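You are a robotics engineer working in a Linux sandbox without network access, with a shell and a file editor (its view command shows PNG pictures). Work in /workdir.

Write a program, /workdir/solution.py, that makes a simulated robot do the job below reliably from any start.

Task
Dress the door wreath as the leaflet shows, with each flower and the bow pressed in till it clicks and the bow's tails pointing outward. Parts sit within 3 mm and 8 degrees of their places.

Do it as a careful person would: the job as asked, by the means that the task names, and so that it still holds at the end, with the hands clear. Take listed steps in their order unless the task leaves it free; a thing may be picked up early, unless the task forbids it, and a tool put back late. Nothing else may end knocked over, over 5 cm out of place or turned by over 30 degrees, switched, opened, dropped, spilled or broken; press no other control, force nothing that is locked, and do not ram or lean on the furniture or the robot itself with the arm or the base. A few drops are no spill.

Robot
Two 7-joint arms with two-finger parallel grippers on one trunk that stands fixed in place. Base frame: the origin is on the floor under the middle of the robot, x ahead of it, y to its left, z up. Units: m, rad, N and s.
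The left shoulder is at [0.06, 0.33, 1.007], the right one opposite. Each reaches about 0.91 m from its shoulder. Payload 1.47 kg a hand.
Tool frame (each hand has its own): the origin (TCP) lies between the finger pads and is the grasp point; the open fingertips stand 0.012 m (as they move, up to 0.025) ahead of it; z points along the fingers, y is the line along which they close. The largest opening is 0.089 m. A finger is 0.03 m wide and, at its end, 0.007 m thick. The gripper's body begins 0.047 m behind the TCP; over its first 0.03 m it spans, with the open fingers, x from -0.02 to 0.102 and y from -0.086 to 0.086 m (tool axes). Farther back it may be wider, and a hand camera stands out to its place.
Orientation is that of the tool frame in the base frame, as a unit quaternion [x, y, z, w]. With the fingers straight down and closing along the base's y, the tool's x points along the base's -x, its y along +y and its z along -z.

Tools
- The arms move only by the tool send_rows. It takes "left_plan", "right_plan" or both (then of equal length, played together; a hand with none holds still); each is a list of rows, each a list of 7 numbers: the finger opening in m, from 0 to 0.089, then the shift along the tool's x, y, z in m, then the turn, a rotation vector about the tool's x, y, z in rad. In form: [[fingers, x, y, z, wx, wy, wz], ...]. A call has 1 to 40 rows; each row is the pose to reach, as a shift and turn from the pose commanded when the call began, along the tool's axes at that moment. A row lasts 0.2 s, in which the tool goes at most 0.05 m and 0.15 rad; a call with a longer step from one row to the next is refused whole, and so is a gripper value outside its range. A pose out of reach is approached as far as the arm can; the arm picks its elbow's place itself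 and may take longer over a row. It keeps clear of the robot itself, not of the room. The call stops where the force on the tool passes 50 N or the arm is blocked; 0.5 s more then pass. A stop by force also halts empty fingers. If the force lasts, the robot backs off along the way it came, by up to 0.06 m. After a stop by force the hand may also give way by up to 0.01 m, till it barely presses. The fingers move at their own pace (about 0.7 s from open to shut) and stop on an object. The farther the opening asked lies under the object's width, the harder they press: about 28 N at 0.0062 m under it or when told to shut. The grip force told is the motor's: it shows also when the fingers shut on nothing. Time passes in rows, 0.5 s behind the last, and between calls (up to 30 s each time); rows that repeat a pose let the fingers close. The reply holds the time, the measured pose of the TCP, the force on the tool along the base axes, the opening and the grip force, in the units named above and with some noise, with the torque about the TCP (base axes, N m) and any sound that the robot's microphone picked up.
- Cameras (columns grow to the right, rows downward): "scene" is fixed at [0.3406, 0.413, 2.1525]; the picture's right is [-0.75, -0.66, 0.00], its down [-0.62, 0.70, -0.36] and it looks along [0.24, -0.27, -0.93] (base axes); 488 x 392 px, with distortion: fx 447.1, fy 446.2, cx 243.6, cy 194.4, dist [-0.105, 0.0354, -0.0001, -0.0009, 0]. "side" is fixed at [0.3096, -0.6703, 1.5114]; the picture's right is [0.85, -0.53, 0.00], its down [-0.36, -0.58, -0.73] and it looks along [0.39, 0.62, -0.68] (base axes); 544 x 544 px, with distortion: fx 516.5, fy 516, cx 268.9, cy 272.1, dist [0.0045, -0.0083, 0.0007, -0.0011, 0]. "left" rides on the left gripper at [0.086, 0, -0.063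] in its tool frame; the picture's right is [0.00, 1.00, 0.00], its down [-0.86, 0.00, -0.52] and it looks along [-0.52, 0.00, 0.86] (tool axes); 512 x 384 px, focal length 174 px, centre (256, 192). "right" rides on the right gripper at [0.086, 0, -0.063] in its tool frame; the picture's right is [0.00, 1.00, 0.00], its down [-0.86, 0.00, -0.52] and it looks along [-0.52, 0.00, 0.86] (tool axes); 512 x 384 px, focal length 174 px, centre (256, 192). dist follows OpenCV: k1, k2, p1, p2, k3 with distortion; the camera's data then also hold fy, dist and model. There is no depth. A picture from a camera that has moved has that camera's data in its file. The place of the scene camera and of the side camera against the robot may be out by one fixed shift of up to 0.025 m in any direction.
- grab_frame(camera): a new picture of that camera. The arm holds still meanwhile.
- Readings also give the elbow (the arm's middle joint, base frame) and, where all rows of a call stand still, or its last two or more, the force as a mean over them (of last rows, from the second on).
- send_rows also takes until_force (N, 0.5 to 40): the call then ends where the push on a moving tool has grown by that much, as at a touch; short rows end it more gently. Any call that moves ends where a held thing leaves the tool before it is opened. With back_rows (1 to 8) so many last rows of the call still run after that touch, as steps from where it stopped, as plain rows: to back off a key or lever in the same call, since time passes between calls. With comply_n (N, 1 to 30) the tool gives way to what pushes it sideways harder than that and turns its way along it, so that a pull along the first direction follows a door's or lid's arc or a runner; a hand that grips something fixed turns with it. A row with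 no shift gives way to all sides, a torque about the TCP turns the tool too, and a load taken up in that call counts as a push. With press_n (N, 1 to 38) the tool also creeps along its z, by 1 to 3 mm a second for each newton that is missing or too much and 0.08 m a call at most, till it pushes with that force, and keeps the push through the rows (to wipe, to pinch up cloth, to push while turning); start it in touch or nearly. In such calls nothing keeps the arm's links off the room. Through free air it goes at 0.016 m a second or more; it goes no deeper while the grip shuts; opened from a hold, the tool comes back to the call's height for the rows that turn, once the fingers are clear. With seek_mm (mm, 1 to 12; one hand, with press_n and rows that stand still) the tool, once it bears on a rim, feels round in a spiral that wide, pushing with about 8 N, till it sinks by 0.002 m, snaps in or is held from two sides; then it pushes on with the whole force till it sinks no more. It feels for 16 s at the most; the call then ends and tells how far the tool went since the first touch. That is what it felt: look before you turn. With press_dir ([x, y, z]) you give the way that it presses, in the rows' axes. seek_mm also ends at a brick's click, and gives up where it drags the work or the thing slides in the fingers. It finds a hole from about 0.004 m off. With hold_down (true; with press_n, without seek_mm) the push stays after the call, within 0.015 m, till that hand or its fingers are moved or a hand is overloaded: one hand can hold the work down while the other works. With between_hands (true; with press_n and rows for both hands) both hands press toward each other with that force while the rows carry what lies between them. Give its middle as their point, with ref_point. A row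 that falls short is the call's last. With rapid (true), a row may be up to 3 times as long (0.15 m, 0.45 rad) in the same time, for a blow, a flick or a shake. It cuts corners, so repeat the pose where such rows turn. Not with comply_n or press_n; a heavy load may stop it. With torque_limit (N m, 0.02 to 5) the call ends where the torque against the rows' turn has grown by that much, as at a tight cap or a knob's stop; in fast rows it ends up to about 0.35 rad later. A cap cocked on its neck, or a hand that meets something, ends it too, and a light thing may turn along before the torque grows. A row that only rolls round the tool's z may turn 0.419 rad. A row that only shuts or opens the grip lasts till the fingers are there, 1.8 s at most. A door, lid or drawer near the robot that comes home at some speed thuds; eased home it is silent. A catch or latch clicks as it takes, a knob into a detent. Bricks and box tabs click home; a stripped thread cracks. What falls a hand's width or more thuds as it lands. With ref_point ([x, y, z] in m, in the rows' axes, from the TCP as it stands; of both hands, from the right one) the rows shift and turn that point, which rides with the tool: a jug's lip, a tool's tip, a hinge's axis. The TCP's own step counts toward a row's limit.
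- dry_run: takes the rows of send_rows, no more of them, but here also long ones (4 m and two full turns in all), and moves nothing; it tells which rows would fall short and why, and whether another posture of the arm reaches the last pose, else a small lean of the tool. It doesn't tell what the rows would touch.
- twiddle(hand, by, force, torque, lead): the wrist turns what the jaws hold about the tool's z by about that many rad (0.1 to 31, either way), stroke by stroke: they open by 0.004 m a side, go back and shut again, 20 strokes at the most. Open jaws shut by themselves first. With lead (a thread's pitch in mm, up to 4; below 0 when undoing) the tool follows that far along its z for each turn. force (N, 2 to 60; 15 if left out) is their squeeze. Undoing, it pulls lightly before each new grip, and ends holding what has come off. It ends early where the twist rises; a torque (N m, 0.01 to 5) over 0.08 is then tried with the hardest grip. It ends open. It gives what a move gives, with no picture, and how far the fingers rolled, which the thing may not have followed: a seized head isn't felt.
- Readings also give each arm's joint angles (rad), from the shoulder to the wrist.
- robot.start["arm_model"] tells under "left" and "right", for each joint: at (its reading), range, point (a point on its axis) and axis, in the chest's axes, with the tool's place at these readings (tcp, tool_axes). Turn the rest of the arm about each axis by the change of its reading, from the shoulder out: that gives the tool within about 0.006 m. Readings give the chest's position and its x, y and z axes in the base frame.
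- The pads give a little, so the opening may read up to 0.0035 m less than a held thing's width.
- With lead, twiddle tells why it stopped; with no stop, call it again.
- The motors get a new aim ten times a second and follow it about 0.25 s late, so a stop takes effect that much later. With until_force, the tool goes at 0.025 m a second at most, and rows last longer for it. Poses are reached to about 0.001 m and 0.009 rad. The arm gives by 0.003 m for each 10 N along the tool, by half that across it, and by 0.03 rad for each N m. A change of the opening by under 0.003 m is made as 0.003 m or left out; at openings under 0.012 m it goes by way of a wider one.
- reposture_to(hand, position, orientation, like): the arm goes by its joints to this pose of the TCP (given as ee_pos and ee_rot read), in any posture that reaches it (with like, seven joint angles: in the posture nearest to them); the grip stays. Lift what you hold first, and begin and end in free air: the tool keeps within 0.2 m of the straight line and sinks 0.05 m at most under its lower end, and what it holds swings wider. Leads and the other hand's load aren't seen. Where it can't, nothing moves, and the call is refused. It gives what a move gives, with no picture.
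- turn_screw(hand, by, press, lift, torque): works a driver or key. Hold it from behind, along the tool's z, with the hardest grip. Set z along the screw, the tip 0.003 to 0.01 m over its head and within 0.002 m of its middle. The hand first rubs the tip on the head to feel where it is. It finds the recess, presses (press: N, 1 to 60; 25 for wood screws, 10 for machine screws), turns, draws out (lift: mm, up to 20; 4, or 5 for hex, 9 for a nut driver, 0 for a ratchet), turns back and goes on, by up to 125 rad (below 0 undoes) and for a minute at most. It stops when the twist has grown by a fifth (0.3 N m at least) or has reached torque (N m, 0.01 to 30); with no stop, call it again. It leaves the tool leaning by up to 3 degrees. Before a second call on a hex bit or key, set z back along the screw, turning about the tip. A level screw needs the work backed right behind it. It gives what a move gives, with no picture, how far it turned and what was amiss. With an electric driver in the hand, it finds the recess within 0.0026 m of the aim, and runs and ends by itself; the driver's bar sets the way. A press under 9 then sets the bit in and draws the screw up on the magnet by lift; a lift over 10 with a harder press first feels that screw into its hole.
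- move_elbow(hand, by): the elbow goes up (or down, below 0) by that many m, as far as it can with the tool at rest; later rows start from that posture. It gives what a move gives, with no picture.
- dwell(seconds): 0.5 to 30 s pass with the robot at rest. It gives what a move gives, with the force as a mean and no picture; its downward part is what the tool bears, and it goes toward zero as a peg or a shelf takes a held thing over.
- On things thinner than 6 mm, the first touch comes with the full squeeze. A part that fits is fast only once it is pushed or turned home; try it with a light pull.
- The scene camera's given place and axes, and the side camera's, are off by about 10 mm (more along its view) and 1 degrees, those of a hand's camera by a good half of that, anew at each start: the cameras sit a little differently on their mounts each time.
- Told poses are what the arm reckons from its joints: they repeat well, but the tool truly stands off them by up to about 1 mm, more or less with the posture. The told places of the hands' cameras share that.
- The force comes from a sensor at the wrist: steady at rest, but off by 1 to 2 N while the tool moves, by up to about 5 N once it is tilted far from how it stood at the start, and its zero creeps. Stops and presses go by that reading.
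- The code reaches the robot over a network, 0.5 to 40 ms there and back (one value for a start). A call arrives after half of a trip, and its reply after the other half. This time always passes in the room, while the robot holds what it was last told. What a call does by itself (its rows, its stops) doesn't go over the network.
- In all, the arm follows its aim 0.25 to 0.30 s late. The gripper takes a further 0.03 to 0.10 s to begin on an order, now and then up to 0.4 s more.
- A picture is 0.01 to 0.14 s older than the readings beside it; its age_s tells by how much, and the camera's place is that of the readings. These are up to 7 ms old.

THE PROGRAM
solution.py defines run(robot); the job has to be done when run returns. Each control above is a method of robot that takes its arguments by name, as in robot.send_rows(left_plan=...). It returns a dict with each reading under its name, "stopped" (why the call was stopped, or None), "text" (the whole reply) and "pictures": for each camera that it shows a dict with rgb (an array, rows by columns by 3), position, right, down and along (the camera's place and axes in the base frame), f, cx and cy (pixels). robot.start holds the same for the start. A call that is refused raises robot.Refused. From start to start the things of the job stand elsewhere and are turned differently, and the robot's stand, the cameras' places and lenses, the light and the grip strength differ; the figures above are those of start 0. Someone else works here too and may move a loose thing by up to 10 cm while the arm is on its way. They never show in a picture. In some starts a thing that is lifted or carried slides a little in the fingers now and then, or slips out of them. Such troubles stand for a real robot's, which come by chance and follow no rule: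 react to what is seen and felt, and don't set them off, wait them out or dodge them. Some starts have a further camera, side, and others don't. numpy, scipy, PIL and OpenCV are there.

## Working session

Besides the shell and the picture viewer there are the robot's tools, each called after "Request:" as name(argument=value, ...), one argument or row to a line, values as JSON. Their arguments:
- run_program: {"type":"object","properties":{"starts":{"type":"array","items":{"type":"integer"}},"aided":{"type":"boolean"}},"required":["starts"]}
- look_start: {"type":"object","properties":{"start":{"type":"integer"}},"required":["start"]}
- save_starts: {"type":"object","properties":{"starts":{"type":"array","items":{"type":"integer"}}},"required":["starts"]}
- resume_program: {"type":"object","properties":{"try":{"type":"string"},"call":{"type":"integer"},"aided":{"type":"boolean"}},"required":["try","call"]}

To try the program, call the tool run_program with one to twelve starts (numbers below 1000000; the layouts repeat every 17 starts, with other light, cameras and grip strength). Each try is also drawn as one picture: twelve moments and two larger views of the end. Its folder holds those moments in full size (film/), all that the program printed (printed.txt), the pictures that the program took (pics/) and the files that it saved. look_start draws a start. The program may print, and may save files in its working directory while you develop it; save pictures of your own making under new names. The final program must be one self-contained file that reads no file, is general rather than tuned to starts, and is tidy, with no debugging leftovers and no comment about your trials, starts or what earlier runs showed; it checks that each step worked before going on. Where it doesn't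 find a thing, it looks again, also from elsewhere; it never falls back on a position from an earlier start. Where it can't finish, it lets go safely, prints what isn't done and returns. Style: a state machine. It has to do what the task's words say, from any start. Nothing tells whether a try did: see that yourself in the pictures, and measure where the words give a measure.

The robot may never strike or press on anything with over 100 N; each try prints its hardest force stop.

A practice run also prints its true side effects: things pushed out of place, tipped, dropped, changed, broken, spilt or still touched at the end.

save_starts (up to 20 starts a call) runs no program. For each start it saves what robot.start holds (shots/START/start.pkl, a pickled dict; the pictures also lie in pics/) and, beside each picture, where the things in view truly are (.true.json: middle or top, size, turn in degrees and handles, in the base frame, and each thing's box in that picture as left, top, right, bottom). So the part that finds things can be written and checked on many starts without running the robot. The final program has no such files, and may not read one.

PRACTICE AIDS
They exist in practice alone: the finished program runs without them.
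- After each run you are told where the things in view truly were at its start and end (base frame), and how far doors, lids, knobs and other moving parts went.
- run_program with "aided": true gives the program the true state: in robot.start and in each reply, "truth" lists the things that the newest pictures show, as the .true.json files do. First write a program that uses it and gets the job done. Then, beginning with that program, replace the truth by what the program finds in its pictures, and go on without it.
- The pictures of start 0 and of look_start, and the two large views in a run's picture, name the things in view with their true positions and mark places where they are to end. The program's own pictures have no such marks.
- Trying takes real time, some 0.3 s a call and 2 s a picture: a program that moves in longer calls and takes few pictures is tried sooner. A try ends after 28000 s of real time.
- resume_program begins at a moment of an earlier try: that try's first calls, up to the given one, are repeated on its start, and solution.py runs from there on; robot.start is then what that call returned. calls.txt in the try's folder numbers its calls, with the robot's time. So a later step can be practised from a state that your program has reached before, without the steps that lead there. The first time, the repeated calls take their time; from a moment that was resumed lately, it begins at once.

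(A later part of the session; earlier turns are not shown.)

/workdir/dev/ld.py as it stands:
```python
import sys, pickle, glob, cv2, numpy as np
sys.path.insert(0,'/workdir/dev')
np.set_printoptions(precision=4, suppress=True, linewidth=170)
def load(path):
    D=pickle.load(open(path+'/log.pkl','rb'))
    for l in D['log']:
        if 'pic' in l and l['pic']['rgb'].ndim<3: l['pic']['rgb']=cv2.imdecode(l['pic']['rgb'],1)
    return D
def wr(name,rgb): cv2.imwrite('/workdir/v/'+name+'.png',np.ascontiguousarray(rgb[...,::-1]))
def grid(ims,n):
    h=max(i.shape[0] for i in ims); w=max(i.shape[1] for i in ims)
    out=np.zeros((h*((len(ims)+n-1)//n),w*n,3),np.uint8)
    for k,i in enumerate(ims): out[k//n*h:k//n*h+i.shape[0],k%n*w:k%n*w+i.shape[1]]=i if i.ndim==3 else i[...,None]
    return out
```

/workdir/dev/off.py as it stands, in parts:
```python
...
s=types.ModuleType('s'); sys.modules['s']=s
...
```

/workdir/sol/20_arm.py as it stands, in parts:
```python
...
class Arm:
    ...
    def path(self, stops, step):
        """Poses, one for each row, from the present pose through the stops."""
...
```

Request:
run_program(
  starts=[34,35,36,37,38,39,40,41],
  aided=true,
)

```text
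start 34: the program ran to its end; ended at 1637 s after 1342 calls; force stops 0; side effects: none; picture: runs/022_start34/film.png
truly, at the start (base frame, m): leaf collar middle [0.744, 0.395, 0.745], turned -174.0 degrees; leaf collar middle [0.805, 0.279, 0.745], turned 67.0 degrees; leaf collar middle [0.745, -0.165, 0.745], turned -26.0 degrees; leaf collar middle [0.745, -0.265, 0.745], turned 4.0 degrees; blue ribbon bow middle [0.857, -0.39, 0.759], turned -55.0 degrees; purple paper rose middle [0.495, -0.254, 0.752], turned -128.0 degrees; red paper gerbera middle [0.653, 0.537, 0.758], turned 166.0 degrees; white paper daisy middle [0.636, 0.35, 0.762], turned -90.0 degrees; pink paper rose middle [0.636, -0.322, 0.766], turned -90.0 degrees; yellow paper gerbera middle [0.688, -0.474, 0.758], turned -115.0 degrees; white paper daisy middle [0.512, 0.248, 0.758], turned 43.0 degrees; white paper daisy middle [0.636, -0.178, 0.762], turned -90.0 degrees; yellow paper gerbera middle [0.86, 0.48, 0.758], turned 69.0 degrees; pink paper rose middle [0.591, 0.24, 0.766], turned 72.0 degrees; white paper daisy middle [0.517, -0.145, 0.758], turned 72.0 degrees; red paper gerbera middle [0.556, -0.376, 0.758], turned -77.0 degrees
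truly, at the end (base frame, m): leaf collar middle [0.557, -0.017, 0.77], turned -106.0 degrees; leaf collar middle [0.566, 0.142, 0.769], turned 144.0 degrees; leaf collar middle [0.754, -0.005, 0.779], turned 80.0 degrees; leaf collar middle [0.726, 0.151, 0.776], turned 112.0 degrees; blue ribbon bow middle [0.857, -0.39, 0.759], turned -55.0 degrees; purple paper rose middle [0.495, -0.254, 0.752], turned -128.0 degrees; red paper gerbera middle [0.557, -0.017, 0.774], turned -135.0 degrees; white paper daisy middle [0.636, 0.35, 0.762], turned -90.0 degrees; pink paper rose middle [0.639, -0.32, 0.766], turned -89.0 degrees; yellow paper gerbera middle [0.725, 0.151, 0.78], turned 6.0 degrees; white paper daisy middle [0.512, 0.248, 0.758], turned 43.0 degrees; white paper daisy middle [0.635, -0.176, 0.762], turned -89.0 degrees; yellow paper gerbera middle [0.566, 0.142, 0.772], turned 132.0 degrees; pink paper rose middle [0.662, 0.06, 0.761], turned 114.0 degrees; white paper daisy middle [0.503, -0.148, 0.753], turned 82.0 degrees; red paper gerbera middle [0.754, -0.005, 0.783], turned -18.0 degrees
                                                                                                                                                                                                                                                                                                                                                                                                                                                                                                                                                                                                                                                                                                                                                                                                                                                                                                                                                                                                                                                                                                                                                                                                                                                                                                                     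                                                                                                                                                                                                                                                                                                                                                                                                                                                                                                                                                                                                                                                                                                                                                                                                                                                                                                                                                                                                                                                                                                                                                                                                                                                       
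real 2018 pictures 260

start 35: the program ran to its end; ended at 1304 s after 971 calls; force stops 0; side effects: none; picture: runs/022_start35/film.png
truly, at the start (base frame, m): leaf collar middle [0.745, 0.468, 0.745], turned -179.0 degrees; leaf collar middle [0.778, 0.373, 0.745], turned -3.0 degrees; leaf collar middle [0.745, -0.065, 0.745], turned -26.0 degrees; leaf collar middle [0.729, -0.169, 0.745], turned -3.0 degrees; blue ribbon bow middle [0.62, -0.383, 0.759], turned 25.0 degrees; purple paper rose middle [0.54, -0.341, 0.752], turned 38.0 degrees; red paper gerbera middle [0.669, 0.639, 0.758], turned 76.0 degrees; white paper daisy middle [0.835, 0.474, 0.758], turned -58.0 degrees; pink paper rose middle [0.857, -0.099, 0.752], turned -63.0 degrees; yellow paper gerbera middle [0.544, -0.211, 0.762], turned -91.0 degrees; white paper daisy middle [0.631, 0.326, 0.753], turned 104.0 degrees; white paper daisy middle [0.621, -0.068, 0.762], turned -91.0 degrees; yellow paper gerbera middle [0.636, 0.522, 0.762], turned -90.0 degrees; pink paper rose middle [0.576, 0.326, 0.752], turned 5.0 degrees; white paper daisy middle [0.545, -0.067, 0.762], turned -91.0 degrees; red paper gerbera middle [0.621, -0.14, 0.762], turned -91.0 degrees
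truly, at the end (base frame, m): leaf collar middle [0.613, 0.251, 0.766], turned 160.0 degrees; leaf collar middle [0.771, 0.229, 0.766], turned -17.0 degrees; leaf collar middle [0.769, 0.071, 0.766], turned -18.0 degrees; leaf collar middle [0.611, 0.053, 0.766], turned 14.0 degrees; blue ribbon bow middle [0.62, -0.383, 0.759], turned 25.0 degrees; purple paper rose middle [0.54, -0.341, 0.752], turned 38.0 degrees; red paper gerbera middle [0.662, 0.155, 0.763], turned 29.0 degrees; white paper daisy middle [0.835, 0.474, 0.758], turned -58.0 degrees; pink paper rose middle [0.857, -0.099, 0.752], turned -63.0 degrees; yellow paper gerbera middle [0.769, 0.071, 0.77], turned -100.0 degrees; white paper daisy middle [0.631, 0.326, 0.753], turned 104.0 degrees; white paper daisy middle [0.622, -0.068, 0.762], turned -90.0 degrees; yellow paper gerbera middle [0.771, 0.23, 0.77], turned -116.0 degrees; pink paper rose middle [0.576, 0.326, 0.752], turned 5.0 degrees; white paper daisy middle [0.546, -0.067, 0.762], turned -90.0 degrees; red paper gerbera middle [0.611, 0.053, 0.77], turned -75.0 degrees
                                                                                                                                                                                                                                                                                                                                                                                                                                                                                                                                                                                                                                                                                                                                                                                                                                                                                                                                                                                                                                                                                                                                                                                                                                                                                                                           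                                                                                                                                                                                                                                                                                                                                                                                                                                                                                                                                                                                                                                                                                                                                                                                                                                                                                                                                                                                                                                                                                                                                                                                                                                                 
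real 1577 pictures 196

start 36: the program ran to its end; ended at 1450 s after 1122 calls; force stops 0; side effects: none; picture: runs/022_start36/film.png
truly, at the start (base frame, m): leaf collar middle [0.784, 0.291, 0.745], turned -16.0 degrees; leaf collar middle [0.829, 0.166, 0.745], turned -166.0 degrees; leaf collar middle [0.738, -0.265, 0.745], turned -21.0 degrees; leaf collar middle [0.736, -0.373, 0.745], turned 7.0 degrees; blue ribbon bow middle [0.82, -0.552, 0.759], turned 68.0 degrees; purple paper rose middle [0.616, -0.563, 0.752], turned 143.0 degrees; red paper gerbera middle [0.507, 0.286, 0.758], turned -104.0 degrees; white paper daisy middle [0.636, 0.25, 0.762], turned -90.0 degrees; pink paper rose middle [0.864, -0.267, 0.752], turned 20.0 degrees; yellow paper gerbera middle [0.56, -0.422, 0.762], turned -90.0 degrees; white paper daisy middle [0.658, 0.14, 0.762], turned -31.0 degrees; white paper daisy middle [0.518, -0.234, 0.758], turned 94.0 degrees; yellow paper gerbera middle [0.661, 0.367, 0.758], turned 14.0 degrees; pink paper rose middle [0.641, 0.435, 0.752], turned -5.0 degrees; white paper daisy middle [0.548, -0.53, 0.758], turned -26.0 degrees; red paper gerbera middle [0.636, -0.35, 0.762], turned -90.0 degrees
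truly, at the end (base frame, m): leaf collar middle [0.771, 0.029, 0.766], turned -40.0 degrees; leaf collar middle [0.613, 0.051, 0.766], turned 179.0 degrees; leaf collar middle [0.769, -0.13, 0.766], turned -14.0 degrees; leaf collar middle [0.61, -0.147, 0.766], turned 18.0 degrees; blue ribbon bow middle [0.548, -0.047, 0.767], turned -92.0 degrees; purple paper rose middle [0.573, -0.103, 0.77], turned 171.0 degrees; red paper gerbera middle [0.613, 0.051, 0.77], turned -131.0 degrees; white paper daisy middle [0.797, -0.022, 0.766], turned -126.0 degrees; pink paper rose middle [0.721, -0.162, 0.77], turned 51.0 degrees; yellow paper gerbera middle [0.769, -0.13, 0.77], turned -63.0 degrees; white paper daisy middle [0.667, 0.07, 0.766], turned 68.0 degrees; white paper daisy middle [0.796, -0.08, 0.766], turned 109.0 degrees; yellow paper gerbera middle [0.771, 0.029, 0.77], turned -55.0 degrees; pink paper rose middle [0.724, 0.062, 0.77], turned 102.0 degrees; white paper daisy middle [0.664, -0.168, 0.766], turned 8.0 degrees; red paper gerbera middle [0.61, -0.147, 0.77], turned -66.0 degrees
                                                                                                                                                                                                                                                                                                                                                                                                                                                                                                                                                                                                                                                                                                                                                                                                                                                                                                                                                                                                                                                                                                                                                                                                                                                                                                                            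                                                                                                                                                                                                                                                                                                                                                                                                                                                                                                                                                                                                                                                                                                                                                                                                                                                                                                                                                                                                                                                                                                                                                                                                                                                
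real 1704 pictures 215

start 37: the program ran to its end; ended at 1441 s after 1101 calls; force stops 0; side effects: none; picture: runs/022_start37/film.png
truly, at the start (base frame, m): leaf collar middle [0.754, 0.376, 0.745], turned -174.0 degrees; leaf collar middle [0.761, 0.262, 0.745], turned 67.0 degrees; leaf collar middle [0.761, -0.181, 0.745], turned 116.0 degrees; leaf collar middle [0.852, -0.369, 0.745], turned 165.0 degrees; blue ribbon bow middle [0.604, -0.447, 0.759], turned -44.0 degrees; purple paper rose middle [0.53, -0.413, 0.752], turned -11.0 degrees; red paper gerbera middle [0.56, 0.422, 0.762], turned -90.0 degrees; white paper daisy middle [0.751, 0.525, 0.758], turned 95.0 degrees; pink paper rose middle [0.835, -0.286, 0.752], turned -138.0 degrees; yellow paper gerbera middle [0.566, -0.293, 0.762], turned -89.0 degrees; white paper daisy middle [0.507, 0.273, 0.758], turned 2.0 degrees; white paper daisy middle [0.815, -0.479, 0.758], turned 79.0 degrees; yellow paper gerbera middle [0.636, 0.422, 0.762], turned -90.0 degrees; pink paper rose middle [0.602, 0.522, 0.752], turned -3.0 degrees; white paper daisy middle [0.529, -0.194, 0.762], turned -108.0 degrees; red paper gerbera middle [0.642, -0.22, 0.762], turned -89.0 degrees
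truly, at the end (base frame, m): leaf collar middle [0.612, 0.15, 0.766], turned 159.0 degrees; leaf collar middle [0.77, 0.131, 0.766], turned 54.0 degrees; leaf collar middle [0.77, -0.028, 0.766], turned 134.0 degrees; leaf collar middle [0.612, -0.047, 0.766], turned -169.0 degrees; blue ribbon bow middle [0.548, 0.051, 0.767], turned -91.0 degrees; purple paper rose middle [0.574, -0.005, 0.77], turned 70.0 degrees; red paper gerbera middle [0.612, 0.15, 0.77], turned -116.0 degrees; white paper daisy middle [0.665, 0.17, 0.766], turned 58.0 degrees; pink paper rose middle [0.723, -0.061, 0.77], turned -166.0 degrees; yellow paper gerbera middle [0.77, -0.028, 0.77], turned -73.0 degrees; white paper daisy middle [0.796, 0.08, 0.766], turned -34.0 degrees; white paper daisy middle [0.666, -0.068, 0.766], turned 92.0 degrees; yellow paper gerbera middle [0.77, 0.131, 0.77], turned -126.0 degrees; pink paper rose middle [0.722, 0.163, 0.77], turned 90.0 degrees; white paper daisy middle [0.797, 0.023, 0.766], turned 133.0 degrees; red paper gerbera middle [0.612, -0.048, 0.77], turned -76.0 degrees
                                                                                                                                                                                                                                                                                                                                                                                                                                                                                                                                                                                                                                                                                                                                                                                                                                                                                                                                                                                                                                                                                                                                                                                                                                                                                                                               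                                                                                                                                                                                                                                                                                                                                                                                                                                                                                                                                                                                                                                                                                                                                                                                                                                                                                                                                                                                                                                                                                                                                                                                                                                             
real 1667 pictures 216

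start 38: the program ran to its end; ended at 1507 s after 1186 calls; force stops 0; side effects: none; picture: runs/022_start38/film.png
truly, at the start (base frame, m): leaf collar middle [0.866, 0.327, 0.745], turned -91.0 degrees; leaf collar middle [0.829, 0.203, 0.745], turned 164.0 degrees; leaf collar middle [0.745, -0.265, 0.745], turned -26.0 degrees; leaf collar middle [0.73, -0.371, 0.745], turned -2.0 degrees; blue ribbon bow middle [0.857, -0.492, 0.759], turned -119.0 degrees; purple paper rose middle [0.881, -0.326, 0.752], turned 79.0 degrees; red paper gerbera middle [0.673, 0.309, 0.762], turned 2.0 degrees; white paper daisy middle [0.5, 0.157, 0.758], turned -40.0 degrees; pink paper rose middle [0.701, -0.534, 0.752], turned -96.0 degrees; yellow paper gerbera middle [0.549, -0.469, 0.758], turned -144.0 degrees; white paper daisy middle [0.528, 0.417, 0.758], turned -5.0 degrees; white paper daisy middle [0.636, -0.278, 0.762], turned -90.0 degrees; yellow paper gerbera middle [0.613, 0.414, 0.758], turned 45.0 degrees; pink paper rose middle [0.709, 0.193, 0.752], turned 73.0 degrees; white paper daisy middle [0.509, -0.378, 0.758], turned 168.0 degrees; red paper gerbera middle [0.515, -0.252, 0.758], turned 43.0 degrees
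truly, at the end (base frame, m): leaf collar middle [0.614, 0.051, 0.766], turned -118.0 degrees; leaf collar middle [0.771, 0.03, 0.766], turned 147.0 degrees; leaf collar middle [0.769, -0.129, 0.766], turned -15.0 degrees; leaf collar middle [0.61, -0.146, 0.766], turned 13.0 degrees; blue ribbon bow middle [0.548, -0.046, 0.767], turned -91.0 degrees; purple paper rose middle [0.573, -0.103, 0.77], turned 166.0 degrees; red paper gerbera middle [0.614, 0.051, 0.77], turned -29.0 degrees; white paper daisy middle [0.797, -0.022, 0.766], turned -67.0 degrees; pink paper rose middle [0.721, -0.162, 0.77], turned -155.0 degrees; yellow paper gerbera middle [0.769, -0.13, 0.77], turned 173.0 degrees; white paper daisy middle [0.668, 0.071, 0.766], turned -37.0 degrees; white paper daisy middle [0.796, -0.08, 0.766], turned -63.0 degrees; yellow paper gerbera middle [0.771, 0.029, 0.77], turned 15.0 degrees; pink paper rose middle [0.725, 0.063, 0.77], turned 172.0 degrees; white paper daisy middle [0.664, -0.168, 0.766], turned -180.0 degrees; red paper gerbera middle [0.61, -0.146, 0.77], turned 65.0 degrees
                                                                                                                                                                                                                                                                                                                                                                                                                                                                                                                                                                                                                                                                                                                                                                                                                                                                                                                                                                                                                                                                                                                                                                                                                                                                                                                        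                                                                                                                                                                                                                                                                                                                                                                                                                                                                                                                                                                                                                                                                                                                                                                                                                                                                                                                                                                                                                                                                                                                                                                                                                                                    
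real 1817 pictures 230

start 39: the program ran to its end; ended at 1471 s after 1130 calls; force stops 0; side effects: none; picture: runs/022_start39/film.png
truly, at the start (base frame, m): leaf collar middle [0.843, 0.272, 0.745], turned 160.0 degrees; leaf collar middle [0.875, 0.158, 0.745], turned -170.0 degrees; leaf collar middle [0.739, -0.286, 0.745], turned -7.0 degrees; leaf collar middle [0.731, -0.403, 0.745], turned -171.0 degrees; blue ribbon bow middle [0.848, -0.34, 0.763], turned -94.0 degrees; purple paper rose middle [0.536, -0.493, 0.752], turned -21.0 degrees; red paper gerbera middle [0.56, 0.322, 0.762], turned -90.0 degrees; white paper daisy middle [0.573, 0.42, 0.758], turned -159.0 degrees; pink paper rose middle [0.636, -0.422, 0.766], turned -90.0 degrees; yellow paper gerbera middle [0.515, -0.408, 0.758], turned 178.0 degrees; white paper daisy middle [0.513, 0.184, 0.758], turned 170.0 degrees; white paper daisy middle [0.636, -0.278, 0.762], turned -90.0 degrees; yellow paper gerbera middle [0.683, 0.238, 0.758], turned 126.0 degrees; pink paper rose middle [0.786, 0.425, 0.752], turned 8.0 degrees; white paper daisy middle [0.511, -0.268, 0.758], turned 56.0 degrees; red paper gerbera middle [0.7, -0.502, 0.758], turned 40.0 degrees
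truly, at the end (base frame, m): leaf collar middle [0.77, 0.03, 0.766], turned 136.0 degrees; leaf collar middle [0.612, 0.049, 0.766], turned -180.0 degrees; leaf collar middle [0.77, -0.129, 0.766], turned 9.0 degrees; leaf collar middle [0.612, -0.148, 0.766], turned -150.0 degrees; blue ribbon bow middle [0.548, -0.05, 0.767], turned -89.0 degrees; purple paper rose middle [0.574, -0.105, 0.77], turned 88.0 degrees; red paper gerbera middle [0.612, 0.049, 0.77], turned -116.0 degrees; white paper daisy middle [0.797, -0.021, 0.766], turned 145.0 degrees; pink paper rose middle [0.723, -0.162, 0.77], turned -66.0 degrees; yellow paper gerbera middle [0.77, -0.129, 0.77], turned -163.0 degrees; white paper daisy middle [0.666, 0.07, 0.766], turned 157.0 degrees; white paper daisy middle [0.666, -0.169, 0.766], turned -78.0 degrees; yellow paper gerbera middle [0.77, 0.03, 0.77], turned 108.0 degrees; pink paper rose middle [0.723, 0.063, 0.77], turned 92.0 degrees; white paper daisy middle [0.797, -0.078, 0.766], turned 72.0 degrees; red paper gerbera middle [0.612, -0.148, 0.77], turned 73.0 degrees
                                                                                                                                                                                                                                                                                                                                                                                                                                                                                                                                                                                                                                                                                                                                                                                                                                                                                                                                                                                                                                                                                                                                                                                                                                                                                                                             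                                                                                                                                                                                                                                                                                                                                                                                                                                                                                                                                                                                                                                                                                                                                                                                                                                                                                                                                                                                                                                                                                                                                                                                                                                               
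real 1702 pictures 218

start 40: the program ran to its end; ended at 1404 s after 1095 calls; force stops 0; side effects: none; picture: runs/022_start40/film.png
truly, at the start (base frame, m): leaf collar middle [0.726, 0.413, 0.745], turned -98.0 degrees; leaf collar middle [0.778, 0.273, 0.745], turned -140.0 degrees; leaf collar middle [0.82, -0.17, 0.745], turned 58.0 degrees; leaf collar middle [0.884, -0.383, 0.745], turned -7.0 degrees; blue ribbon bow middle [0.755, -0.476, 0.759], turned -23.0 degrees; purple paper rose middle [0.558, -0.403, 0.752], turned -61.0 degrees; red paper gerbera middle [0.56, 0.422, 0.762], turned -90.0 degrees; white paper daisy middle [0.633, 0.52, 0.758], turned -44.0 degrees; pink paper rose middle [0.764, -0.276, 0.752], turned -32.0 degrees; yellow paper gerbera middle [0.522, -0.289, 0.761], turned 144.0 degrees; white paper daisy middle [0.56, 0.278, 0.762], turned -90.0 degrees; white paper daisy middle [0.627, -0.429, 0.758], turned 5.0 degrees; yellow paper gerbera middle [0.636, 0.422, 0.762], turned -90.0 degrees; pink paper rose middle [0.522, 0.508, 0.752], turned 153.0 degrees; white paper daisy middle [0.507, -0.173, 0.758], turned -66.0 degrees; red paper gerbera middle [0.635, -0.241, 0.762], turned -89.0 degrees
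truly, at the end (base frame, m): leaf collar middle [0.611, 0.149, 0.766], turned -129.0 degrees; leaf collar middle [0.769, 0.13, 0.766], turned -153.0 degrees; leaf collar middle [0.77, -0.029, 0.766], turned 69.0 degrees; leaf collar middle [0.611, -0.049, 0.766], turned 26.0 degrees; blue ribbon bow middle [0.548, 0.05, 0.767], turned -92.0 degrees; purple paper rose middle [0.574, -0.006, 0.77], turned 90.0 degrees; red paper gerbera middle [0.612, 0.149, 0.77], turned -116.0 degrees; white paper daisy middle [0.665, 0.169, 0.766], turned -77.0 degrees; pink paper rose middle [0.723, -0.062, 0.77], turned -103.0 degrees; yellow paper gerbera middle [0.77, -0.029, 0.77], turned 162.0 degrees; white paper daisy middle [0.796, 0.079, 0.766], turned -125.0 degrees; white paper daisy middle [0.666, -0.069, 0.766], turned 28.0 degrees; yellow paper gerbera middle [0.77, 0.13, 0.77], turned -121.0 degrees; pink paper rose middle [0.722, 0.162, 0.77], turned 153.0 degrees; white paper daisy middle [0.796, 0.021, 0.766], turned -33.0 degrees; red paper gerbera middle [0.612, -0.049, 0.77], turned -75.0 degrees
                                                                                                                                                                                                                                                                                                                                                                                                                                                                                                                                                                                                                                                                                                                                                                                                                                                                                                                                                                                                                                                                                                                                                                                                                                                                                                                          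                                                                                                                                                                                                                                                                                                                                                                                                                                                                                                                                                                                                                                                                                                                                                                                                                                                                                                                                                                                                                                                                                                                                                                                                                                                  
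real 1675 pictures 213

start 41: the program ran to its end; ended at 1985 s after 1516 calls; force stops 0; side effects: none; picture: runs/022_start41/film.png
truly, at the start (base frame, m): leaf collar middle [0.737, 0.412, 0.745], turned 151.0 degrees; leaf collar middle [0.792, 0.275, 0.745], turned 29.0 degrees; leaf collar middle [0.745, -0.165, 0.745], turned -26.0 degrees; leaf collar middle [0.754, -0.275, 0.745], turned 2.0 degrees; blue ribbon bow middle [0.937, -0.237, 0.759], turned 89.0 degrees; purple paper rose middle [0.568, -0.245, 0.766], turned -88.0 degrees; red paper gerbera middle [0.554, 0.518, 0.758], turned 24.0 degrees; white paper daisy middle [0.636, 0.35, 0.762], turned -90.0 degrees; pink paper rose middle [0.617, -0.392, 0.752], turned -170.0 degrees; yellow paper gerbera middle [0.57, -0.317, 0.762], turned -88.0 degrees; white paper daisy middle [0.56, 0.278, 0.762], turned -90.0 degrees; white paper daisy middle [0.641, -0.171, 0.762], turned -88.0 degrees; yellow paper gerbera middle [0.637, 0.469, 0.758], turned 106.0 degrees; pink paper rose middle [0.487, 0.357, 0.75], turned -173.0 degrees; white paper daisy middle [0.517, -0.182, 0.753], turned 106.0 degrees; red paper gerbera middle [0.705, -0.464, 0.758], turned -170.0 degrees
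truly, at the end (base frame, m): leaf collar middle [0.613, 0.149, 0.766], turned 129.0 degrees; leaf collar middle [0.771, 0.129, 0.766], turned 23.0 degrees; leaf collar middle [0.611, -0.048, 0.766], turned -14.0 degrees; leaf collar middle [0.769, -0.031, 0.766], turned 20.0 degrees; blue ribbon bow middle [0.67, 0.055, 0.759], turned 70.0 degrees; purple paper rose middle [0.573, -0.005, 0.77], turned -113.0 degrees; red paper gerbera middle [0.613, 0.15, 0.77], turned -13.0 degrees; white paper daisy middle [0.667, 0.169, 0.766], turned -101.0 degrees; pink paper rose middle [0.721, -0.062, 0.77], turned -144.0 degrees; yellow paper gerbera middle [0.769, -0.03, 0.77], turned -71.0 degrees; white paper daisy middle [0.797, 0.078, 0.766], turned -131.0 degrees; white paper daisy middle [0.796, 0.02, 0.766], turned -82.0 degrees; yellow paper gerbera middle [0.771, 0.129, 0.77], turned 8.0 degrees; pink paper rose middle [0.724, 0.162, 0.77], turned 158.0 degrees; white paper daisy middle [0.664, -0.069, 0.766], turned 97.0 degrees; red paper gerbera middle [0.611, -0.048, 0.77], turned -132.0 degrees
                                                                                                                                                                                                                                                                                                                                                                                                                                                                                                                                                                                                                                                                                                                                                                                                                                                                                                                                                                                                                                                                                                                                                                                                                                                                                                                           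                                                                                                                                                                                                                                                                                                                                                                                                                                                                                                                                                                                                                                                                                                                                                                                                                                                                                                                                                                                                                                                                                                                                                                                                                                                 
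real 2287 pictures 306
```

```bash
cd /workdir && python dev/brief.py 022
```

```text
# 022_start34
R 
[73] collar 1: R f.86 T g16 h.72 R L.58 xL.87 xL.86 xL.90 -o f.78 
[167] collar 4: f.87 g19 h.67 R L.54 x-o f.79 
[235] collar 11: f.85 g16 h.80 L.49 -o f.79 
[303] collar 8: f.86 g18 h.74 L.61 xL.92 xL.89 xL.87 xL.94 xL.93 -o f.79 
[404] yellow gerbera 11: f.93 g6 h.71 L.70 -o f.89 snap p8 
[479] red gerbera 8: f.95 g10 h.71 L.67 -o f.95 snap p8 
[557] yellow gerbera 1: f.92 g8 h.71 R L.76 -o f.89 {check: it does not stand in its socket} f.88 f.89 {check: it does not stand in its socket} f.88 f.89 {check: it does not stand in its socket} f.88 f.89 {check: it does not stand in its socket} f.89 f.89 {check: it does not stand in its socket} f.88 f.89 {check: it does not stand in its socket} f.88 f.89 {check: it does not stand in its socket} f.88 f.88 {check: it does not stand in its socket} f.88 f.89 {check: it does not stand in its socket} f.88 f.89 snap p8 
[768] red gerbera 4: f.94 g8 h.66 R L.80 -XL.93 f.95 snap p8 
[845] pink rose 2: f.86 g5 h.74 R L.68 -Xo f.88 {check: it does not stand in its socket} f.86t33 g8 h.82 R L.69 -XL.91 f.88 {check: it does not stand in its socket} f.84t40 g15 h.40 thud R {measure: it is not clear how it sits in the fing} h.77 R {insert: its socket is not to be seen} h.74 R {insert: its socket is not to be seen} h.70 R {insert: its socket is not to be seen} STAGE T f.86t62 g13 h.76 R {insert: its socket is not to be seen} R! U h.52 R {insert: its socket is not to be seen} R! U h.76 R {insert: its socket is not to be seen} R! U h.58 R {insert: its socket is not to be seen} STAGE R! R! R! R! R! U T f.86t63 g6 h.76 R {insert: its socket is not to be seen} R! U h.76 R {insert: 
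# 022_start35
R R 
[74] collar 1: f.84 g17 h.63 L.68 -o f.78 
[144] collar 4: f.84 g18 h.65 L.55 xL.94 xL.90 xL.90 -o f.78 
[228] collar 11: f.81 g19 h.63 L.53 -o f.77 
[294] collar 8: f.83 g27 h.77 L.49 -o f.78 
[358] yellow gerbera 11: f.94 T <[383] stopped in row 3 (right hand): the held thing lef> g8 h.78 L.65 -o f.89 snap p8 
[436] red gerbera 8: f.95 g11 h.76 L.79 -o f.94 snap p8 
[512] yellow gerbera 1: f.94 g17 h.47 L.83 x-o f.91 snap p8 
[592] red gerbera 4: f.93 g10 h.38 {measure: it is not clear how it sits in the fing} h.42 {measure: it is not clear how it sits in the fing} h.40 {measure: it is not clear how it sits in the fing} h.42 {measure: it is not clear how it sits in the fing} STAGE T R f.91t46 g13 h.39 {measure: it is not clear how it sits in the fing} h.39 {measure: it is not clear how it sits in the fing} h.38 {measure: it is not clear how it sits in the fing} h.39 {measure: it is not clear how it sits in the fing} STAGE T R f.91t46 <[845] stopped in row 3 (left hand): the held thing left> g9 h.43 {measure: it is not clear how it sits in the fing} h.36 {measure: it is not clear how it sits in the fing} h.39 {mea
# 022_start36
R R 
[72] collar 1: f.86 g17 h.68 L.53 -o f.79 
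[144] collar 4: f.88 T g17 h.64 L.54 -o f.80 
[207] collar 11: f.84 g16 h.78 L.67 -o f.76 
[274] collar 8: f.84 g18 h.72 L.66 -o f.78 
[340] yellow gerbera 11: f.93 g7 h.86 L.74 -o f.89 snap p8 
[413] red gerbera 8: f.95 g8 h.78 L.77 x-o f.95 snap p8 
[489] yellow gerbera 1: f.95 g7 h.74 R L.73 -o f.90 snap p8 
[566] red gerbera 4: f.95 g8 h.75 R L.84 -o f.95 snap p8 
[643] pink rose 2: f.90t62 g7 R! R U h.65 R L.77 -o f.90 snap p8 
[735] purple rose 5: f.85t61 T g8 h.73 R L.75 x-X-o f.87 snap p8 
[822] pink rose 10: f.89t60 g8 h.81 L.78 -o f.85 snap p8 
[902] purple rose 7: f.85t61 g7 R h.81 R L.58 -o f.86 snap p8 
[985] daisy 12: f.91t6 g8 h.86 R L.73 -o f.87 snap p8 
[1062] daisy 9: f.89 g6 h.83 R L.82 -o f.90 snap p8 
[1138] daisy 0: f.95 T g9 h.80 R L.64 -o f.94 snap p8 
[1219] daisy 3: f.77t47 g8 h.82 R L.76 xL.99 xL.99 xx-o f.95 snap p8 
[1320] bow 6: f.91 y-0.1 g8 h.85 R L.47 xx-o f.89 y0.3 ALIGN g6 f.88 y0.5 snap p17 f.88 y0.6 REVIEW {The wreath is dressed.} {real 1704 pictures 215} 
# 022_start37
R 
[74] collar 1: R f.88 g17 h.68 R L.62 -o f.79 
[148] collar 4: f.87 g18 h.67 R L.47 -o f.81 
[214] collar 11: f.88 g18 h.74 L.55 -o f.79 
[283] collar 8: f.87 g18 h.72 L.57 -o f.80 
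[347] yellow gerbera 11: f.95 T g13 h.83 L.59 -o f.88 snap p8 
[424] red gerbera 8: f.95 g10 h.78 L.70 -o f.95 snap p8 
[498] yellow gerbera 1: f.92 g8 h.63 <[547] stopped in row 4 (left hand): the held thing left> {insert: stopped in row 4 (left hand): the held t} f.89 f.88 snap p8 
[571] red gerbera 4: f.94 g10 h.62 L.76 -o f.95 snap p8 
[647] pink rose 2: f.85t61 g9 R h.59 L.58 -o f.84 snap p8 
[733] purple rose 5: f.87t61 g6 h.69 L.80 -o f.84 snap p8 
[812] pink rose 10: f.85t60 g9 STAGE T f.83t63 g5 h.71 L.46 -o f.83 snap p8 
[942] purple rose 7: f.88t63 g7 R h.74 L.50 -o f.82 snap p8 
[1029] daisy 12: f.59t39 <[1054] stopped in row 3 (right hand): the held thing le> g9 R h.88 L.62 -o f.91 snap p8 
[1111] daisy 9: f.91 g11 h.84 L.75 -o f.93 snap p8 
[1188] daisy 0: f.89 g9 h.74 L.77 -o f.95 snap p8 
[1266] daisy 3: f.88 g9 h.73 L.78 -o f.90 snap p8 
[1340] bow 6: f.90 y-0.2 g10 h.74 R L.76 -o f.89 y0.5 snap p17 f.89 y0.4 REVIEW {The wreath is dressed.} {real 1667 pictures 216} 
# 022_start38
R 
[73] collar 1: f.87 T g18 h.71 L.53 -o f.79 
[146] collar 4: f.88 g16 h.65 L.44 -o f.79 
[207] collar 11: f.85 g17 h.77 L.72 -o f.76 
[274] collar 8: f.85 g19 h.75 L.72 xL.95 xL.94 xL.92 -o f.78 
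[355] yellow gerbera 11: f.94 g10 h.78 L.75 -o f.89 snap p8 
[431] red gerbera 8: f.93 g7 h.56 L.04 {insert: it has slid in the fingers on the way} h.86 L.71 -o f.95 snap p8 
[531] yellow gerbera 1: f.93 g10 h.60 R L.76 -o f.89 snap p8 
[608] red gerbera 4: f.96t4 g8 h.63 R L.81 -o f.95 snap p8 
[684] pink rose 2: f.86t59 g6 R! U h.63 R L.57 -o R f.86 snap p8 
[777] purple rose 5: f.83 g8 h.67 R L.81 -o f.85 snap p8 
[855] pink rose 10: f.85t60 g6 h.81 R L.63 -o f.86 snap p8 
[943] purple rose 7: f.87t61 g10 h.75 R L.25 {insert: it has slid in the fingers on the way} h.79 R L.35 xL.96 xL.95 xL.96 xL.93 -o f.88 snap p8 
[1076] daisy 12: f.90 T g9 h.87 R L.71 -o f.89 snap p8 
[1151] daisy 9: f.87 g8 h.86 R L.84 -o f.91 snap p8 
[1229] daisy 0: f.92 g7 h.75 R L.68 x-o f.92 snap p8 
[1308] daisy 3: f.93 g8 h.69 R L.62 -o f.94 snap p8 
[1383] bow 6: f.91 y0.3 g8 h.80 R L.54 -o f.89 y-0.9 ALIGN g8 f.88 y0.1 snap p17 f.89 y0.0 REVIEW {The wreath is dressed.} {real 1817 pictures 230} 
# 022_start39
R 
[74] collar 1: R f.88 g15 {pick: the fingers did not get hold of it} f.88 <[131] stopped in row 3 (left hand): the held thing left> g18 h.69 R L.54 -o f.77 
[176] collar 4: f.87 g17 h.52 R R L.60 -o R f.79 
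[248] collar 11: f.85 g17 h.76 R L.45 -o f.78 
[316] collar 8: f.86 g17 h.71 R L.70 -o f.78 
[382] yellow gerbera 11: f.94 g6 h.79 R L.65 -o f.89 snap p8 
[459] red gerbera 8: f.94 g5 h.82 R L.72 -o f.95 snap p8 
[536] yellow gerbera 1: f.95 g6 h.74 R L.78 -o f.88 snap p8 
[614] red gerbera 4: f.95 g7 h.72 R L.77 xL.98 xx-o f.95 snap p8 
[705] pink rose 2: f.77t63 g12 h.66 R L.63 -o f.89 snap p8 
[790] purple rose 5: f.79 g5 h.73 R L.79 -o f.88 snap p8 
[870] pink rose 10: f.88 g5 h.76 L.60 -o f.86 snap p8 
[951] purple rose 7: f.89t62 g5 h.78 L.72 -o f.86 snap p8 
[1031] daisy 12: f.92t8 g8 h.85 L.48 -o f.90 snap p8 
[1108] daisy 9: f.91 g8 h.86 L.80 -o f.95 snap p8 
[1186] daisy 0: f.89 g7 R h.75 L.77 -o f.90 snap p8 
[1265] daisy 3: f.88 T g8 h.75 R L.90 -o f.90 snap p8 
[1347] bow 6: f.92 y-0.4 g9 h.80 L.48 -o f.90 y-0.2 ALIGN g6 f.90 y-0.1 snap p17 f.90 y-0.1 REVIEW {The wreath is dressed.} {real 1702 pictures 218} 
# 022_start40
R 
[72] collar 1: f.88 g17 h.71 L.53 -o f.80 
[141] collar 4: f.87 g18 h.64 L.69 -o f.81 
[204] collar 11: f.88 g18 h.74 L.62 -o f.78 
[270] collar 8: f.88 g18 h.70 R L.53 -o f.78 
[334] yellow gerbera 11: f.93t9 g11 h.79 L.73 -o f.89 snap p8 
[407] red gerbera 8: f.95 g10 h.81 L.81 -o f.95 snap p8 
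[482] yellow gerbera 1: f.94 <[506] stopped in row 3 (left hand): the held thing left> g8 h.86 L.78 -o f.90 snap p8 
[559] red gerbera 4: f.96 g8 h.72 L.73 -o f.95 snap p8 
[634] pink rose 2: f.89t61 g6 h.78 R! U L.38 -o f.84 snap p8 
[721] purple rose 5: f.88t62 g9 h.77 L.41 xL.92 xL.91 -XL.89 f.83 snap p8 
[814] pink rose 10: f.87t61 g10 h.73 L.90 -o f.86 snap p8 
[900] purple rose 7: f.89t63 g6 R! R U h.77 R L.77 -o f.84 snap p8 
[993] daisy 12: f.87 g10 h.90 R L.62 -o f.91 snap p8 
[1071] daisy 9: f.92 g10 h.85 R L.89 -o f.93 snap p8 
[1147] daisy 0: f.92 T <[1173] stopped in row 3 (left hand): the held thing lef> g11 h.84 R L.74 -o f.93 snap p8 
[1228] daisy 3: f.94 g10 h.86 R L.86 -o f.95 snap p8 
[1303] bow 6: f.90 y-0.1 g8 h.76 R L.69 -o f.89 y0.0 snap p17 f.89 y0.1 REVIEW {The wreath is dressed.} {real 1675 pictures 213} 
# 022_start41
R R 
[75] collar 1: f.87 g18 h.73 L.58 -o f.80 
[148] collar 4: f.88 g18 h.73 L.65 -o f.79 
[211] collar 11: f.86 g18 h.79 L.49 -o f.78 
[280] collar 8: f.86 g17 h.78 L.60 -o f.79 
[344] yellow gerbera 11: f.95 <[365] stopped in row 3 (right hand): the held thing lef> g8 h.86 L.73 -o f.90 snap p8 
[419] red gerbera 8: f.95 g5 h.86 L.77 -o f.95 snap p8 
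[496] yellow gerbera 1: f.94 g6 h.84 L.79 -o f.91 snap p8 
[576] red gerbera 4: f.95 g5 h.78 L.79 -o f.95 snap p8 
[650] pink rose 2: f.90t54 g4 h.80 R L.59 -o f.85 snap p8 
[736] purple rose 5: f.83t62 g6 h.81 L.55 -o f.85 snap p8 
[811] pink rose 10: f.87t61 g10 h.84 R R! U L.55 -o f.87 {check: it does not stand in its socket} f.87 f.86 R snap p8 
[920] purple rose 7: f.83 g13 h.78 R L.73 -o f.83 snap p8 
[1002] daisy 12: f.94 T g13 h.86 R L.71 -o f.93 snap p8 
[1079] daisy 9: f.83t51 g7 h.83 R L.79 -o f.96 snap p8 
[1159] daisy 0: f.95 <[1183] stopped in row 3 (left hand): the held thing lef> g7 h.87 R L.76 -o f.95 snap p8 
[1239] daisy 3: f.94 g7 h.88 R L.85 -o f.94 snap p8 
[1317] bow 6: f.92 y-0.4 g7 h.80 R L.20 {insert: it has slid in the fingers on the way} h.76 R L.18 {insert: it has slid in the fingers on the way} h.78 R L.17 {insert: it has slid in the fingers on the way} h.78 R L.16 {insert: it has slid in the fingers on the way} STAGE T f.90t32 y0.1 g8 h.85 L.31 {insert: it has slid in the fingers on the way} h.87 L.23 {insert: it has slid in the fingers on the way} h.88 L.25 {insert: it has slid in the fingers on the way} h.83 L.24 {insert: it has slid in the fingers on the way} STAGE T f.90t32 y-0.3 g7 h.84 L.29 {insert: it has slid in the fingers on the way} h.87 L.28 {insert: it has slid in the fingers on the way} h.88 L.29 {insert: it has slid in t
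```

```bash
cd /workdir; grep -v '^ *$' runs/022_start34/printed.txt | awk '/== yellow gerbera 1$/,/insert: its socket/' | grep -v "reposture\|recover" | cut -c1-150 | awk '!/inspect l/ || n++<3' | head -120
```

```text
[557] == yellow gerbera 1
  [557] inspect r
   fit #94 q0.92 at [0.861 0.48  0.756] tilt 0 | err [ 0.7 -0.1 -1.9] true tilt 0
  [570] pick l
   feel 2.0 False [11 25  0] left [ 0.2 -0.5 -0. ] dF [-0.1  0.1  0. ] 
   grip True w0.0515 asked 0.0479 gap 0.0508 f 7.5
  [583] measure l
   held #98 q[0.91, 0.75, 0.71] foot moved [ 0.7  0.3 -2. ] turned [ 1. -0.  0.] at [0.559 0.096 0.873] tilt 22 | err [ 0.4  0.5 -0.4] true tilt 22
  [602] insert l
   socket [0.7684 0.1324 0.7666] moved [ 0.1 -1.3  0. ]
   like 0.76
   feel 3.0 False [-17  25  -1] left [-0.2 -0.1  0.1] dF [ 0.2 -1.9  0.4] 
   feel 3.1 False [-17  25  -1] left [-0.4 -0.1 -0.1] dF [-0.1  2.  -0.7] 
  [621] check l
   fit #103 q0.89 at [0.767 0.133 0.771] tilt 0 | err [-0.7  0.8  0.1] true tilt 0
yellow gerbera, check: it does not stand in its socket
  [628] inspect l
   fit #105 q0.88 at [0.768 0.133 0.77 ] tilt 0 | err [-0.5  0.7 -0.9] true tilt 0
  [635] check l
   fit #108 q0.89 at [0.767 0.133 0.771] tilt 0 | err [-0.8  0.7 -0.3] true tilt 0
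yellow gerbera, check: it does not stand in its socket
  [643] inspect l
   fit #110 q0.88 at [0.768 0.133 0.77 ] tilt 0 | err [-0.5  0.7 -1. ] true tilt 0
  [650] check l
   fit #113 q0.89 at [0.767 0.133 0.771] tilt 0 | err [-0.5  0.8  0. ] true tilt 0
yellow gerbera, check: it does not stand in its socket
  [658] inspect l
   fit #115 q0.88 at [0.767 0.133 0.77 ] tilt 0 | err [-0.7  0.8 -0.7] true tilt 0
  [665] check l
   fit #118 q0.89 at [0.767 0.133 0.771] tilt 0 | err [-0.7  0.7  0.1] true tilt 0
yellow gerbera, check: it does not stand in its socket
   fit #120 q0.89 at [0.767 0.133 0.77 ] tilt 0 | err [-0.7  0.7 -0.7] true tilt 0
  [680] check l
   fit #123 q0.89 at [0.767 0.133 0.771] tilt 0 | err [-0.8  0.8  0. ] true tilt 0
yellow gerbera, check: it does not stand in its socket
   fit #125 q0.88 at [0.767 0.133 0.77 ] tilt 0 | err [-0.5  0.7 -1.1] true tilt 0
  [695] check l
   fit #128 q0.89 at [0.767 0.133 0.771] tilt 0 | err [-0.7  0.8  0.2] true tilt 0
yellow gerbera, check: it does not stand in its socket
   fit #130 q0.88 at [0.767 0.133 0.77 ] tilt 0 | err [-0.6  0.7 -1. ] true tilt 0
  [709] check l
   fit #133 q0.89 at [0.767 0.133 0.771] tilt 0 | err [-0.6  0.7 -0.1] true tilt 0
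yellow gerbera, check: it does not stand in its socket
   fit #135 q0.88 at [0.768 0.133 0.77 ] tilt 0 | err [-0.4  0.7 -0.9] true tilt 0
  [724] check l
   fit #138 q0.88 at [0.767 0.133 0.771] tilt 0 | err [-0.6  0.9  0.1] true tilt 0
yellow gerbera, check: it does not stand in its socket
   fit #140 q0.88 at [0.768 0.133 0.77 ] tilt 0 | err [-0.4  0.9 -1.1] true tilt 0
  [739] check l
   fit #143 q0.89 at [0.767 0.133 0.771] tilt 0 | err [-0.7  0.8  0.1] true tilt 0
yellow gerbera, check: it does not stand in its socket
   fit #145 q0.88 at [0.768 0.133 0.77 ] tilt 0 | err [-0.5  0.7 -0.9] true tilt 0
  [754] check l
   fit #148 q0.89 at [0.768 0.133 0.771] tilt 0 | err [-0.5  1.  -0.4] true tilt 0
  [760] press l
    [764] heard: snap
   feel 8 True [-16  10   0] left [ 0.9 -0.2 23.9] dF [-0.1  0.3  0.6] 
[768] == red gerbera 4
   fit #150 q0.94 at [0.652 0.537 0.756] tilt 0 | err [-1.   0.3 -2.2] true tilt 0
  [778] pick l
   feel 2.0 False [19  0  0] left [ 0.1  0.  -0.4] dF [0.1 0.1 0.3] 
   grip True w0.0515 asked 0.0479 gap 0.0512 f 7.7
  [792] measure l
   held #154 q[0.91, 0.66, 0.79] foot moved [-0.4 -0.9 -1.8] turned [ 1.  0. -0.] at [0.556 0.097 0.871] tilt 19 | err [-0.7  0.8 -0.5] true tilt 20
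  [811] insert l
   socket [0.6094 0.1504 0.7666] moved [-1.6 -1.2  0. ]
   like 0.80
   feel 3.0 False [-15  -1  -1] left [ 0.3 -0.2 -0.5] dF [-0.3  0.   0. ] 
   feel 3.1 True [-15  -1  -1] left [ 0.3 -0.4  2.5] dF [0.  0.  1.1] 
   like 0.93
  [832] check l
   fit #160 q0.95 at [0.61  0.15  0.769] tilt 0 | err [-0.3  0.8 -1.8] true tilt 0
  [838] press l
    [844] heard: snap
   feel 8 True [-18   0   0] left [ 0.8  0.2 23.1] dF [-0.1  0.   0.5] 
[845] == pink rose 2
   fit #162 q0.86 at [0.592 0.24  0.764] tilt 0 | err [ 0.6 -0.3 -1.8] true tilt 4
  [854] pick l
   feel 2.0 False [-10   0   0] left [0.1 0.4 0.1] dF [-0.1  0.   0.1] 
   grip True w0.0352 asked 0.0316 gap 0.0344 f 5.1
  [869] measure l
   held #166 q[0.89, 0.74, 0.77] foot moved [-1.2 -2.3 -1.3] turned [ 3. -1. -0.] at [0.557 0.097 0.87 ] tilt 21 | err [ 0.2  1.6 -2. ] true tilt 20
  [888] insert l
   socket [0.72   0.1656 0.7626] moved [ 0.2 -0.5  0. ]
   like 0.68
   feel 3.0 False [-10   1  -3] left [ 0.5  0.  -0. ] dF [ 0.3 -0.4  0.4] 
   feel 3.1 True [-10   1  -3] left [-0.1 -0.4  2.5] dF [ 1.3 -0.3  0.4] 
   feel 3.1 False [-10   1  -3] left [-0.6  0.2  2.3] dF [-0.6 -1.2  2. ] 
  [910] check l
   fit #171 q0.88 at [0.721 0.165 0.771] tilt 0 | err [ 1.2  1.4 -1. ] true tilt 0
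pink rose, check: it does not stand in its socket
   fit #173 q0.86 at [0.727 0.162 0.774] tilt 33 | err [ 7.2 -2.1  1.6] true tilt 0
  [925] pick l
   feel 2.0 False [-27  30   0] left [0.3 0.6 0.3] dF [ 0.  -0.1  0.2] 
   grip True w0.0352 asked 0.0316 gap 0.0352 f 8.1
  [942] measure l
   held #177 q[0.86, 0.82, 0.83] foot moved [-19.7   0.7  -5.5] turned [ -0. -35.  -0.] at [0.558 0.091 0.874] tilt 52 | err [-0.4  2.1 -1.4] true til
  [963] insert l
   socket [0.7196 0.1653 0.7626] moved [-0.6 -0.7  0. ]
   like 0.69
   feel 3.0 False [-13  32   0] left [-0.2 -0.3  0.1] dF [-0.1  0.1  0.1] 
   feel 3.1 True [-13  32   0] left [ 0.2 -0.5  3.4] dF [ 0.  -0.1  1.1] 
   like 0.91
  [981] check l
   fit #183 q0.88 at [0.72  0.166 0.771] tilt 0 | err [ 0.3  1.1 -1. ] true tilt 0
pink rose, check: it does not stand in its socket
   fit #185 q0.84 at [0.728 0.163 0.775] tilt 40 | err [ 7.7 -2.3  2.8] true tilt 0
  [995] pick l
   feel 2.0 False [-24  35   0] left [0.3 0.8 0.3] dF [ 0.4 -0.3  0.2] 
   grip True w0.0352 asked 0.0285 gap 0.034 f 15.3
  [1011] measure l
   held #189 q[0.85, 0.43, 0.4] foot moved [-8.3  5.5 -0.9] turned [ -8. -17.   1.] at [0.56  0.094 0.87 ] tilt 32 | err [ 2.4  2.1 -1.9] true tilt 36
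    [1028] heard: thud
pink rose, measure: it is not clear how it sits in the fingers
  [1033] measure l
   held #192 q[0.91, 0.82, 0.77] foot moved [-11.6  -0.1  -1.1] turned [  1. -21.  -0.] at [0.557 0.093 0.871] tilt 36 | err [-0.5  1.4 -0.9] true til
  [1052] insert l
pink rose, insert: its socket is not to be seen
```

```bash
cd /workdir && cat > dev/v19.py <<'EOF'
import sys; sys.path[:0]=['/workdir/dev']
import pickle,glob,numpy as np
from scipy.spatial.transform import Rotation as R
np.set_printoptions(precision=4, suppress=True, linewidth=170)
import off
for p in sys.argv[1:]:
  for r in sorted(glob.glob(f'/workdir/runs/{p}*')):
    D=pickle.load(open(r+'/log.pkl','rb'))
    for h,(m,o,c,an,ra) in D['cal'].items():
        d=np.linalg.inv(off.s.CAMERA_MOUNT)@m
        print(r[-6:],h[0],(c*1000).round(1),'ang %.3f R %.1f'%(an,ra*1000),'mount',(d[:3,3]*1000).round(1),np.degrees(R.from_matrix(d[:3,:3]).as_rotvec()).round(1),'told',(o*1000).round(1))
EOF
python dev/v19.py 021 022
```

```text
tart17 l [678.8  49.2 766.2] ang -0.000 R 120.0 mount [ 0.1  0.1 -2.7] [ 0.3 -0.2 -0. ] told [ 0.4  0.9 -1.1]
tart17 r [680.   49.6 768.2] ang 0.004 R 120.0 mount [ 5.   5.  -3.5] [ 0.4  0.6 -0.3] told [ 0.9  0.7 -0.2]
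tart20 l [679.9  50.8 766.3] ang -0.001 R 120.0 mount [ 0.8 -1.5  4.9] [ 0.2  0.1 -0.5] told [ 0.7  0.4 -1. ]
tart20 r [679.6  50.1 767.2] ang 0.000 R 120.0 mount [ 4.5  2.8 -9.2] [ 0.   0.  -0.3] told [ 0.6 -0.  -0.1]
tart22 l [679.2 -49.8 767.2] ang 0.000 R 120.0 mount [-2.2  1.5  6.4] [-0.2 -0.3 -0.3] told [-0.6  0.6 -0.9]
tart22 r [679.4 -49.8 765.7] ang 0.004 R 120.0 mount [ -1.1   1.1 -11.3] [-0.5 -0.3  0.3] told [-0.3  0.7 -0.2]
tart28 l [680.3  49.8 768.1] ang 0.001 R 120.0 mount [1.4 0.8 0.1] [ 0.2 -0.6 -0. ] told [ 0.   1.1 -1.3]
tart28 r [680.6  47.2 766.7] ang -0.008 R 120.0 mount [ 4.9 -2.1 -2. ] [-0.2 -0.2 -0.3] told [ 0.4  0.8 -0. ]
tart34 l [679.4  53.1 762.6] ang 0.019 R 120.0 mount [-7.  -3.2 -0.2] [0.1 0.2 0.3] told [-0.4  0.9 -0.9]
tart34 r [679.9  50.1 766.9] ang 0.019 R 120.0 mount [ 3.6  2.4 -8.1] [-0.3  0.2  0.7] told [-0.1  0.7 -0.1]
tart35 l [679.8 150.  766.9] ang -0.004 R 120.0 mount [ 6.3 -1.6 -7.8] [ 0.7  0.1 -0.1] told [-0.   0.9 -1. ]
tart35 r [679.6 149.8 766.9] ang -0.002 R 120.0 mount [0.7 0.1 6.4] [ 0.1  0.1 -0. ] told [ 0.3  0.7 -0.2]
tart36 l [680.2 -49.9 766.9] ang -0.029 R 120.0 mount [ 0.4 -4.2  5. ] [ 0.6  0.3 -0.3] told [-0.4 -0.8 -0.9]
tart36 r [679.8 -50.4 766.7] ang -0.031 R 120.0 mount [ 4.3  0.7 12.7] [-0.4 -0.2  0.3] told [-0.8 -0.5 -0.1]
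tart37 l [679.9  49.8 766.6] ang -0.007 R 120.0 mount [-0.9 -1.1 -3.8] [ 0.4  0.3 -0.4] told [ 0.5 -0.2 -0.9]
tart37 r [680.2  49.8 766.7] ang -0.008 R 120.0 mount [-0.3  2.9  0.8] [ 0.1  0.1 -0.7] told [ 0.4 -0.6 -0. ]
tart38 l [680.6 -50.1 766.6] ang -0.022 R 120.0 mount [-3.  -1.8  8.8] [-0.   0.3  0.6] told [-0.9 -0.5 -1.2]
tart38 r [679.6 -50.1 766.6] ang -0.023 R 120.0 mount [ 0.8 -2.5 -9.2] [ 0.5  0.3 -0. ] told [-0.9  0.  -0.1]
tart39 l [679.9 -50.  766.7] ang 0.002 R 120.0 mount [-3.2 -0.7  0.8] [0.1 0.1 0.3] told [ 0.7 -0.  -1. ]
tart39 r [679.3 -50.6 767. ] ang 0.003 R 120.0 mount [ 1.1  8.6 -3.1] [-0.7  0.2  0.7] told [-0.2 -0.8  0.1]
tart40 l [680.3  49.2 766.9] ang 0.002 R 120.0 mount [ 6.4  5.5 -0.7] [0.2 0.  0.5] told [ 0.4  0.6 -1. ]
tart40 r [679.6  49.9 766.6] ang 0.002 R 120.0 mount [-2.4 -5.4  7.2] [-0.2 -0.3  0.4] told [ 0.5  0.4 -0.2]
tart41 l [679.7  49.7 767. ] ang -0.014 R 120.0 mount [ 3.5  0.2 -4.3] [ 0.3 -0.4 -0.2] told [-0.4  1.  -1.1]
tart41 r [679.1  50.4 766.7] ang -0.014 R 120.0 mount [-2.2 -0.9  4.2] [ 0.9 -0.1 -0.1] told [ 0.   1.1 -0.1]
```

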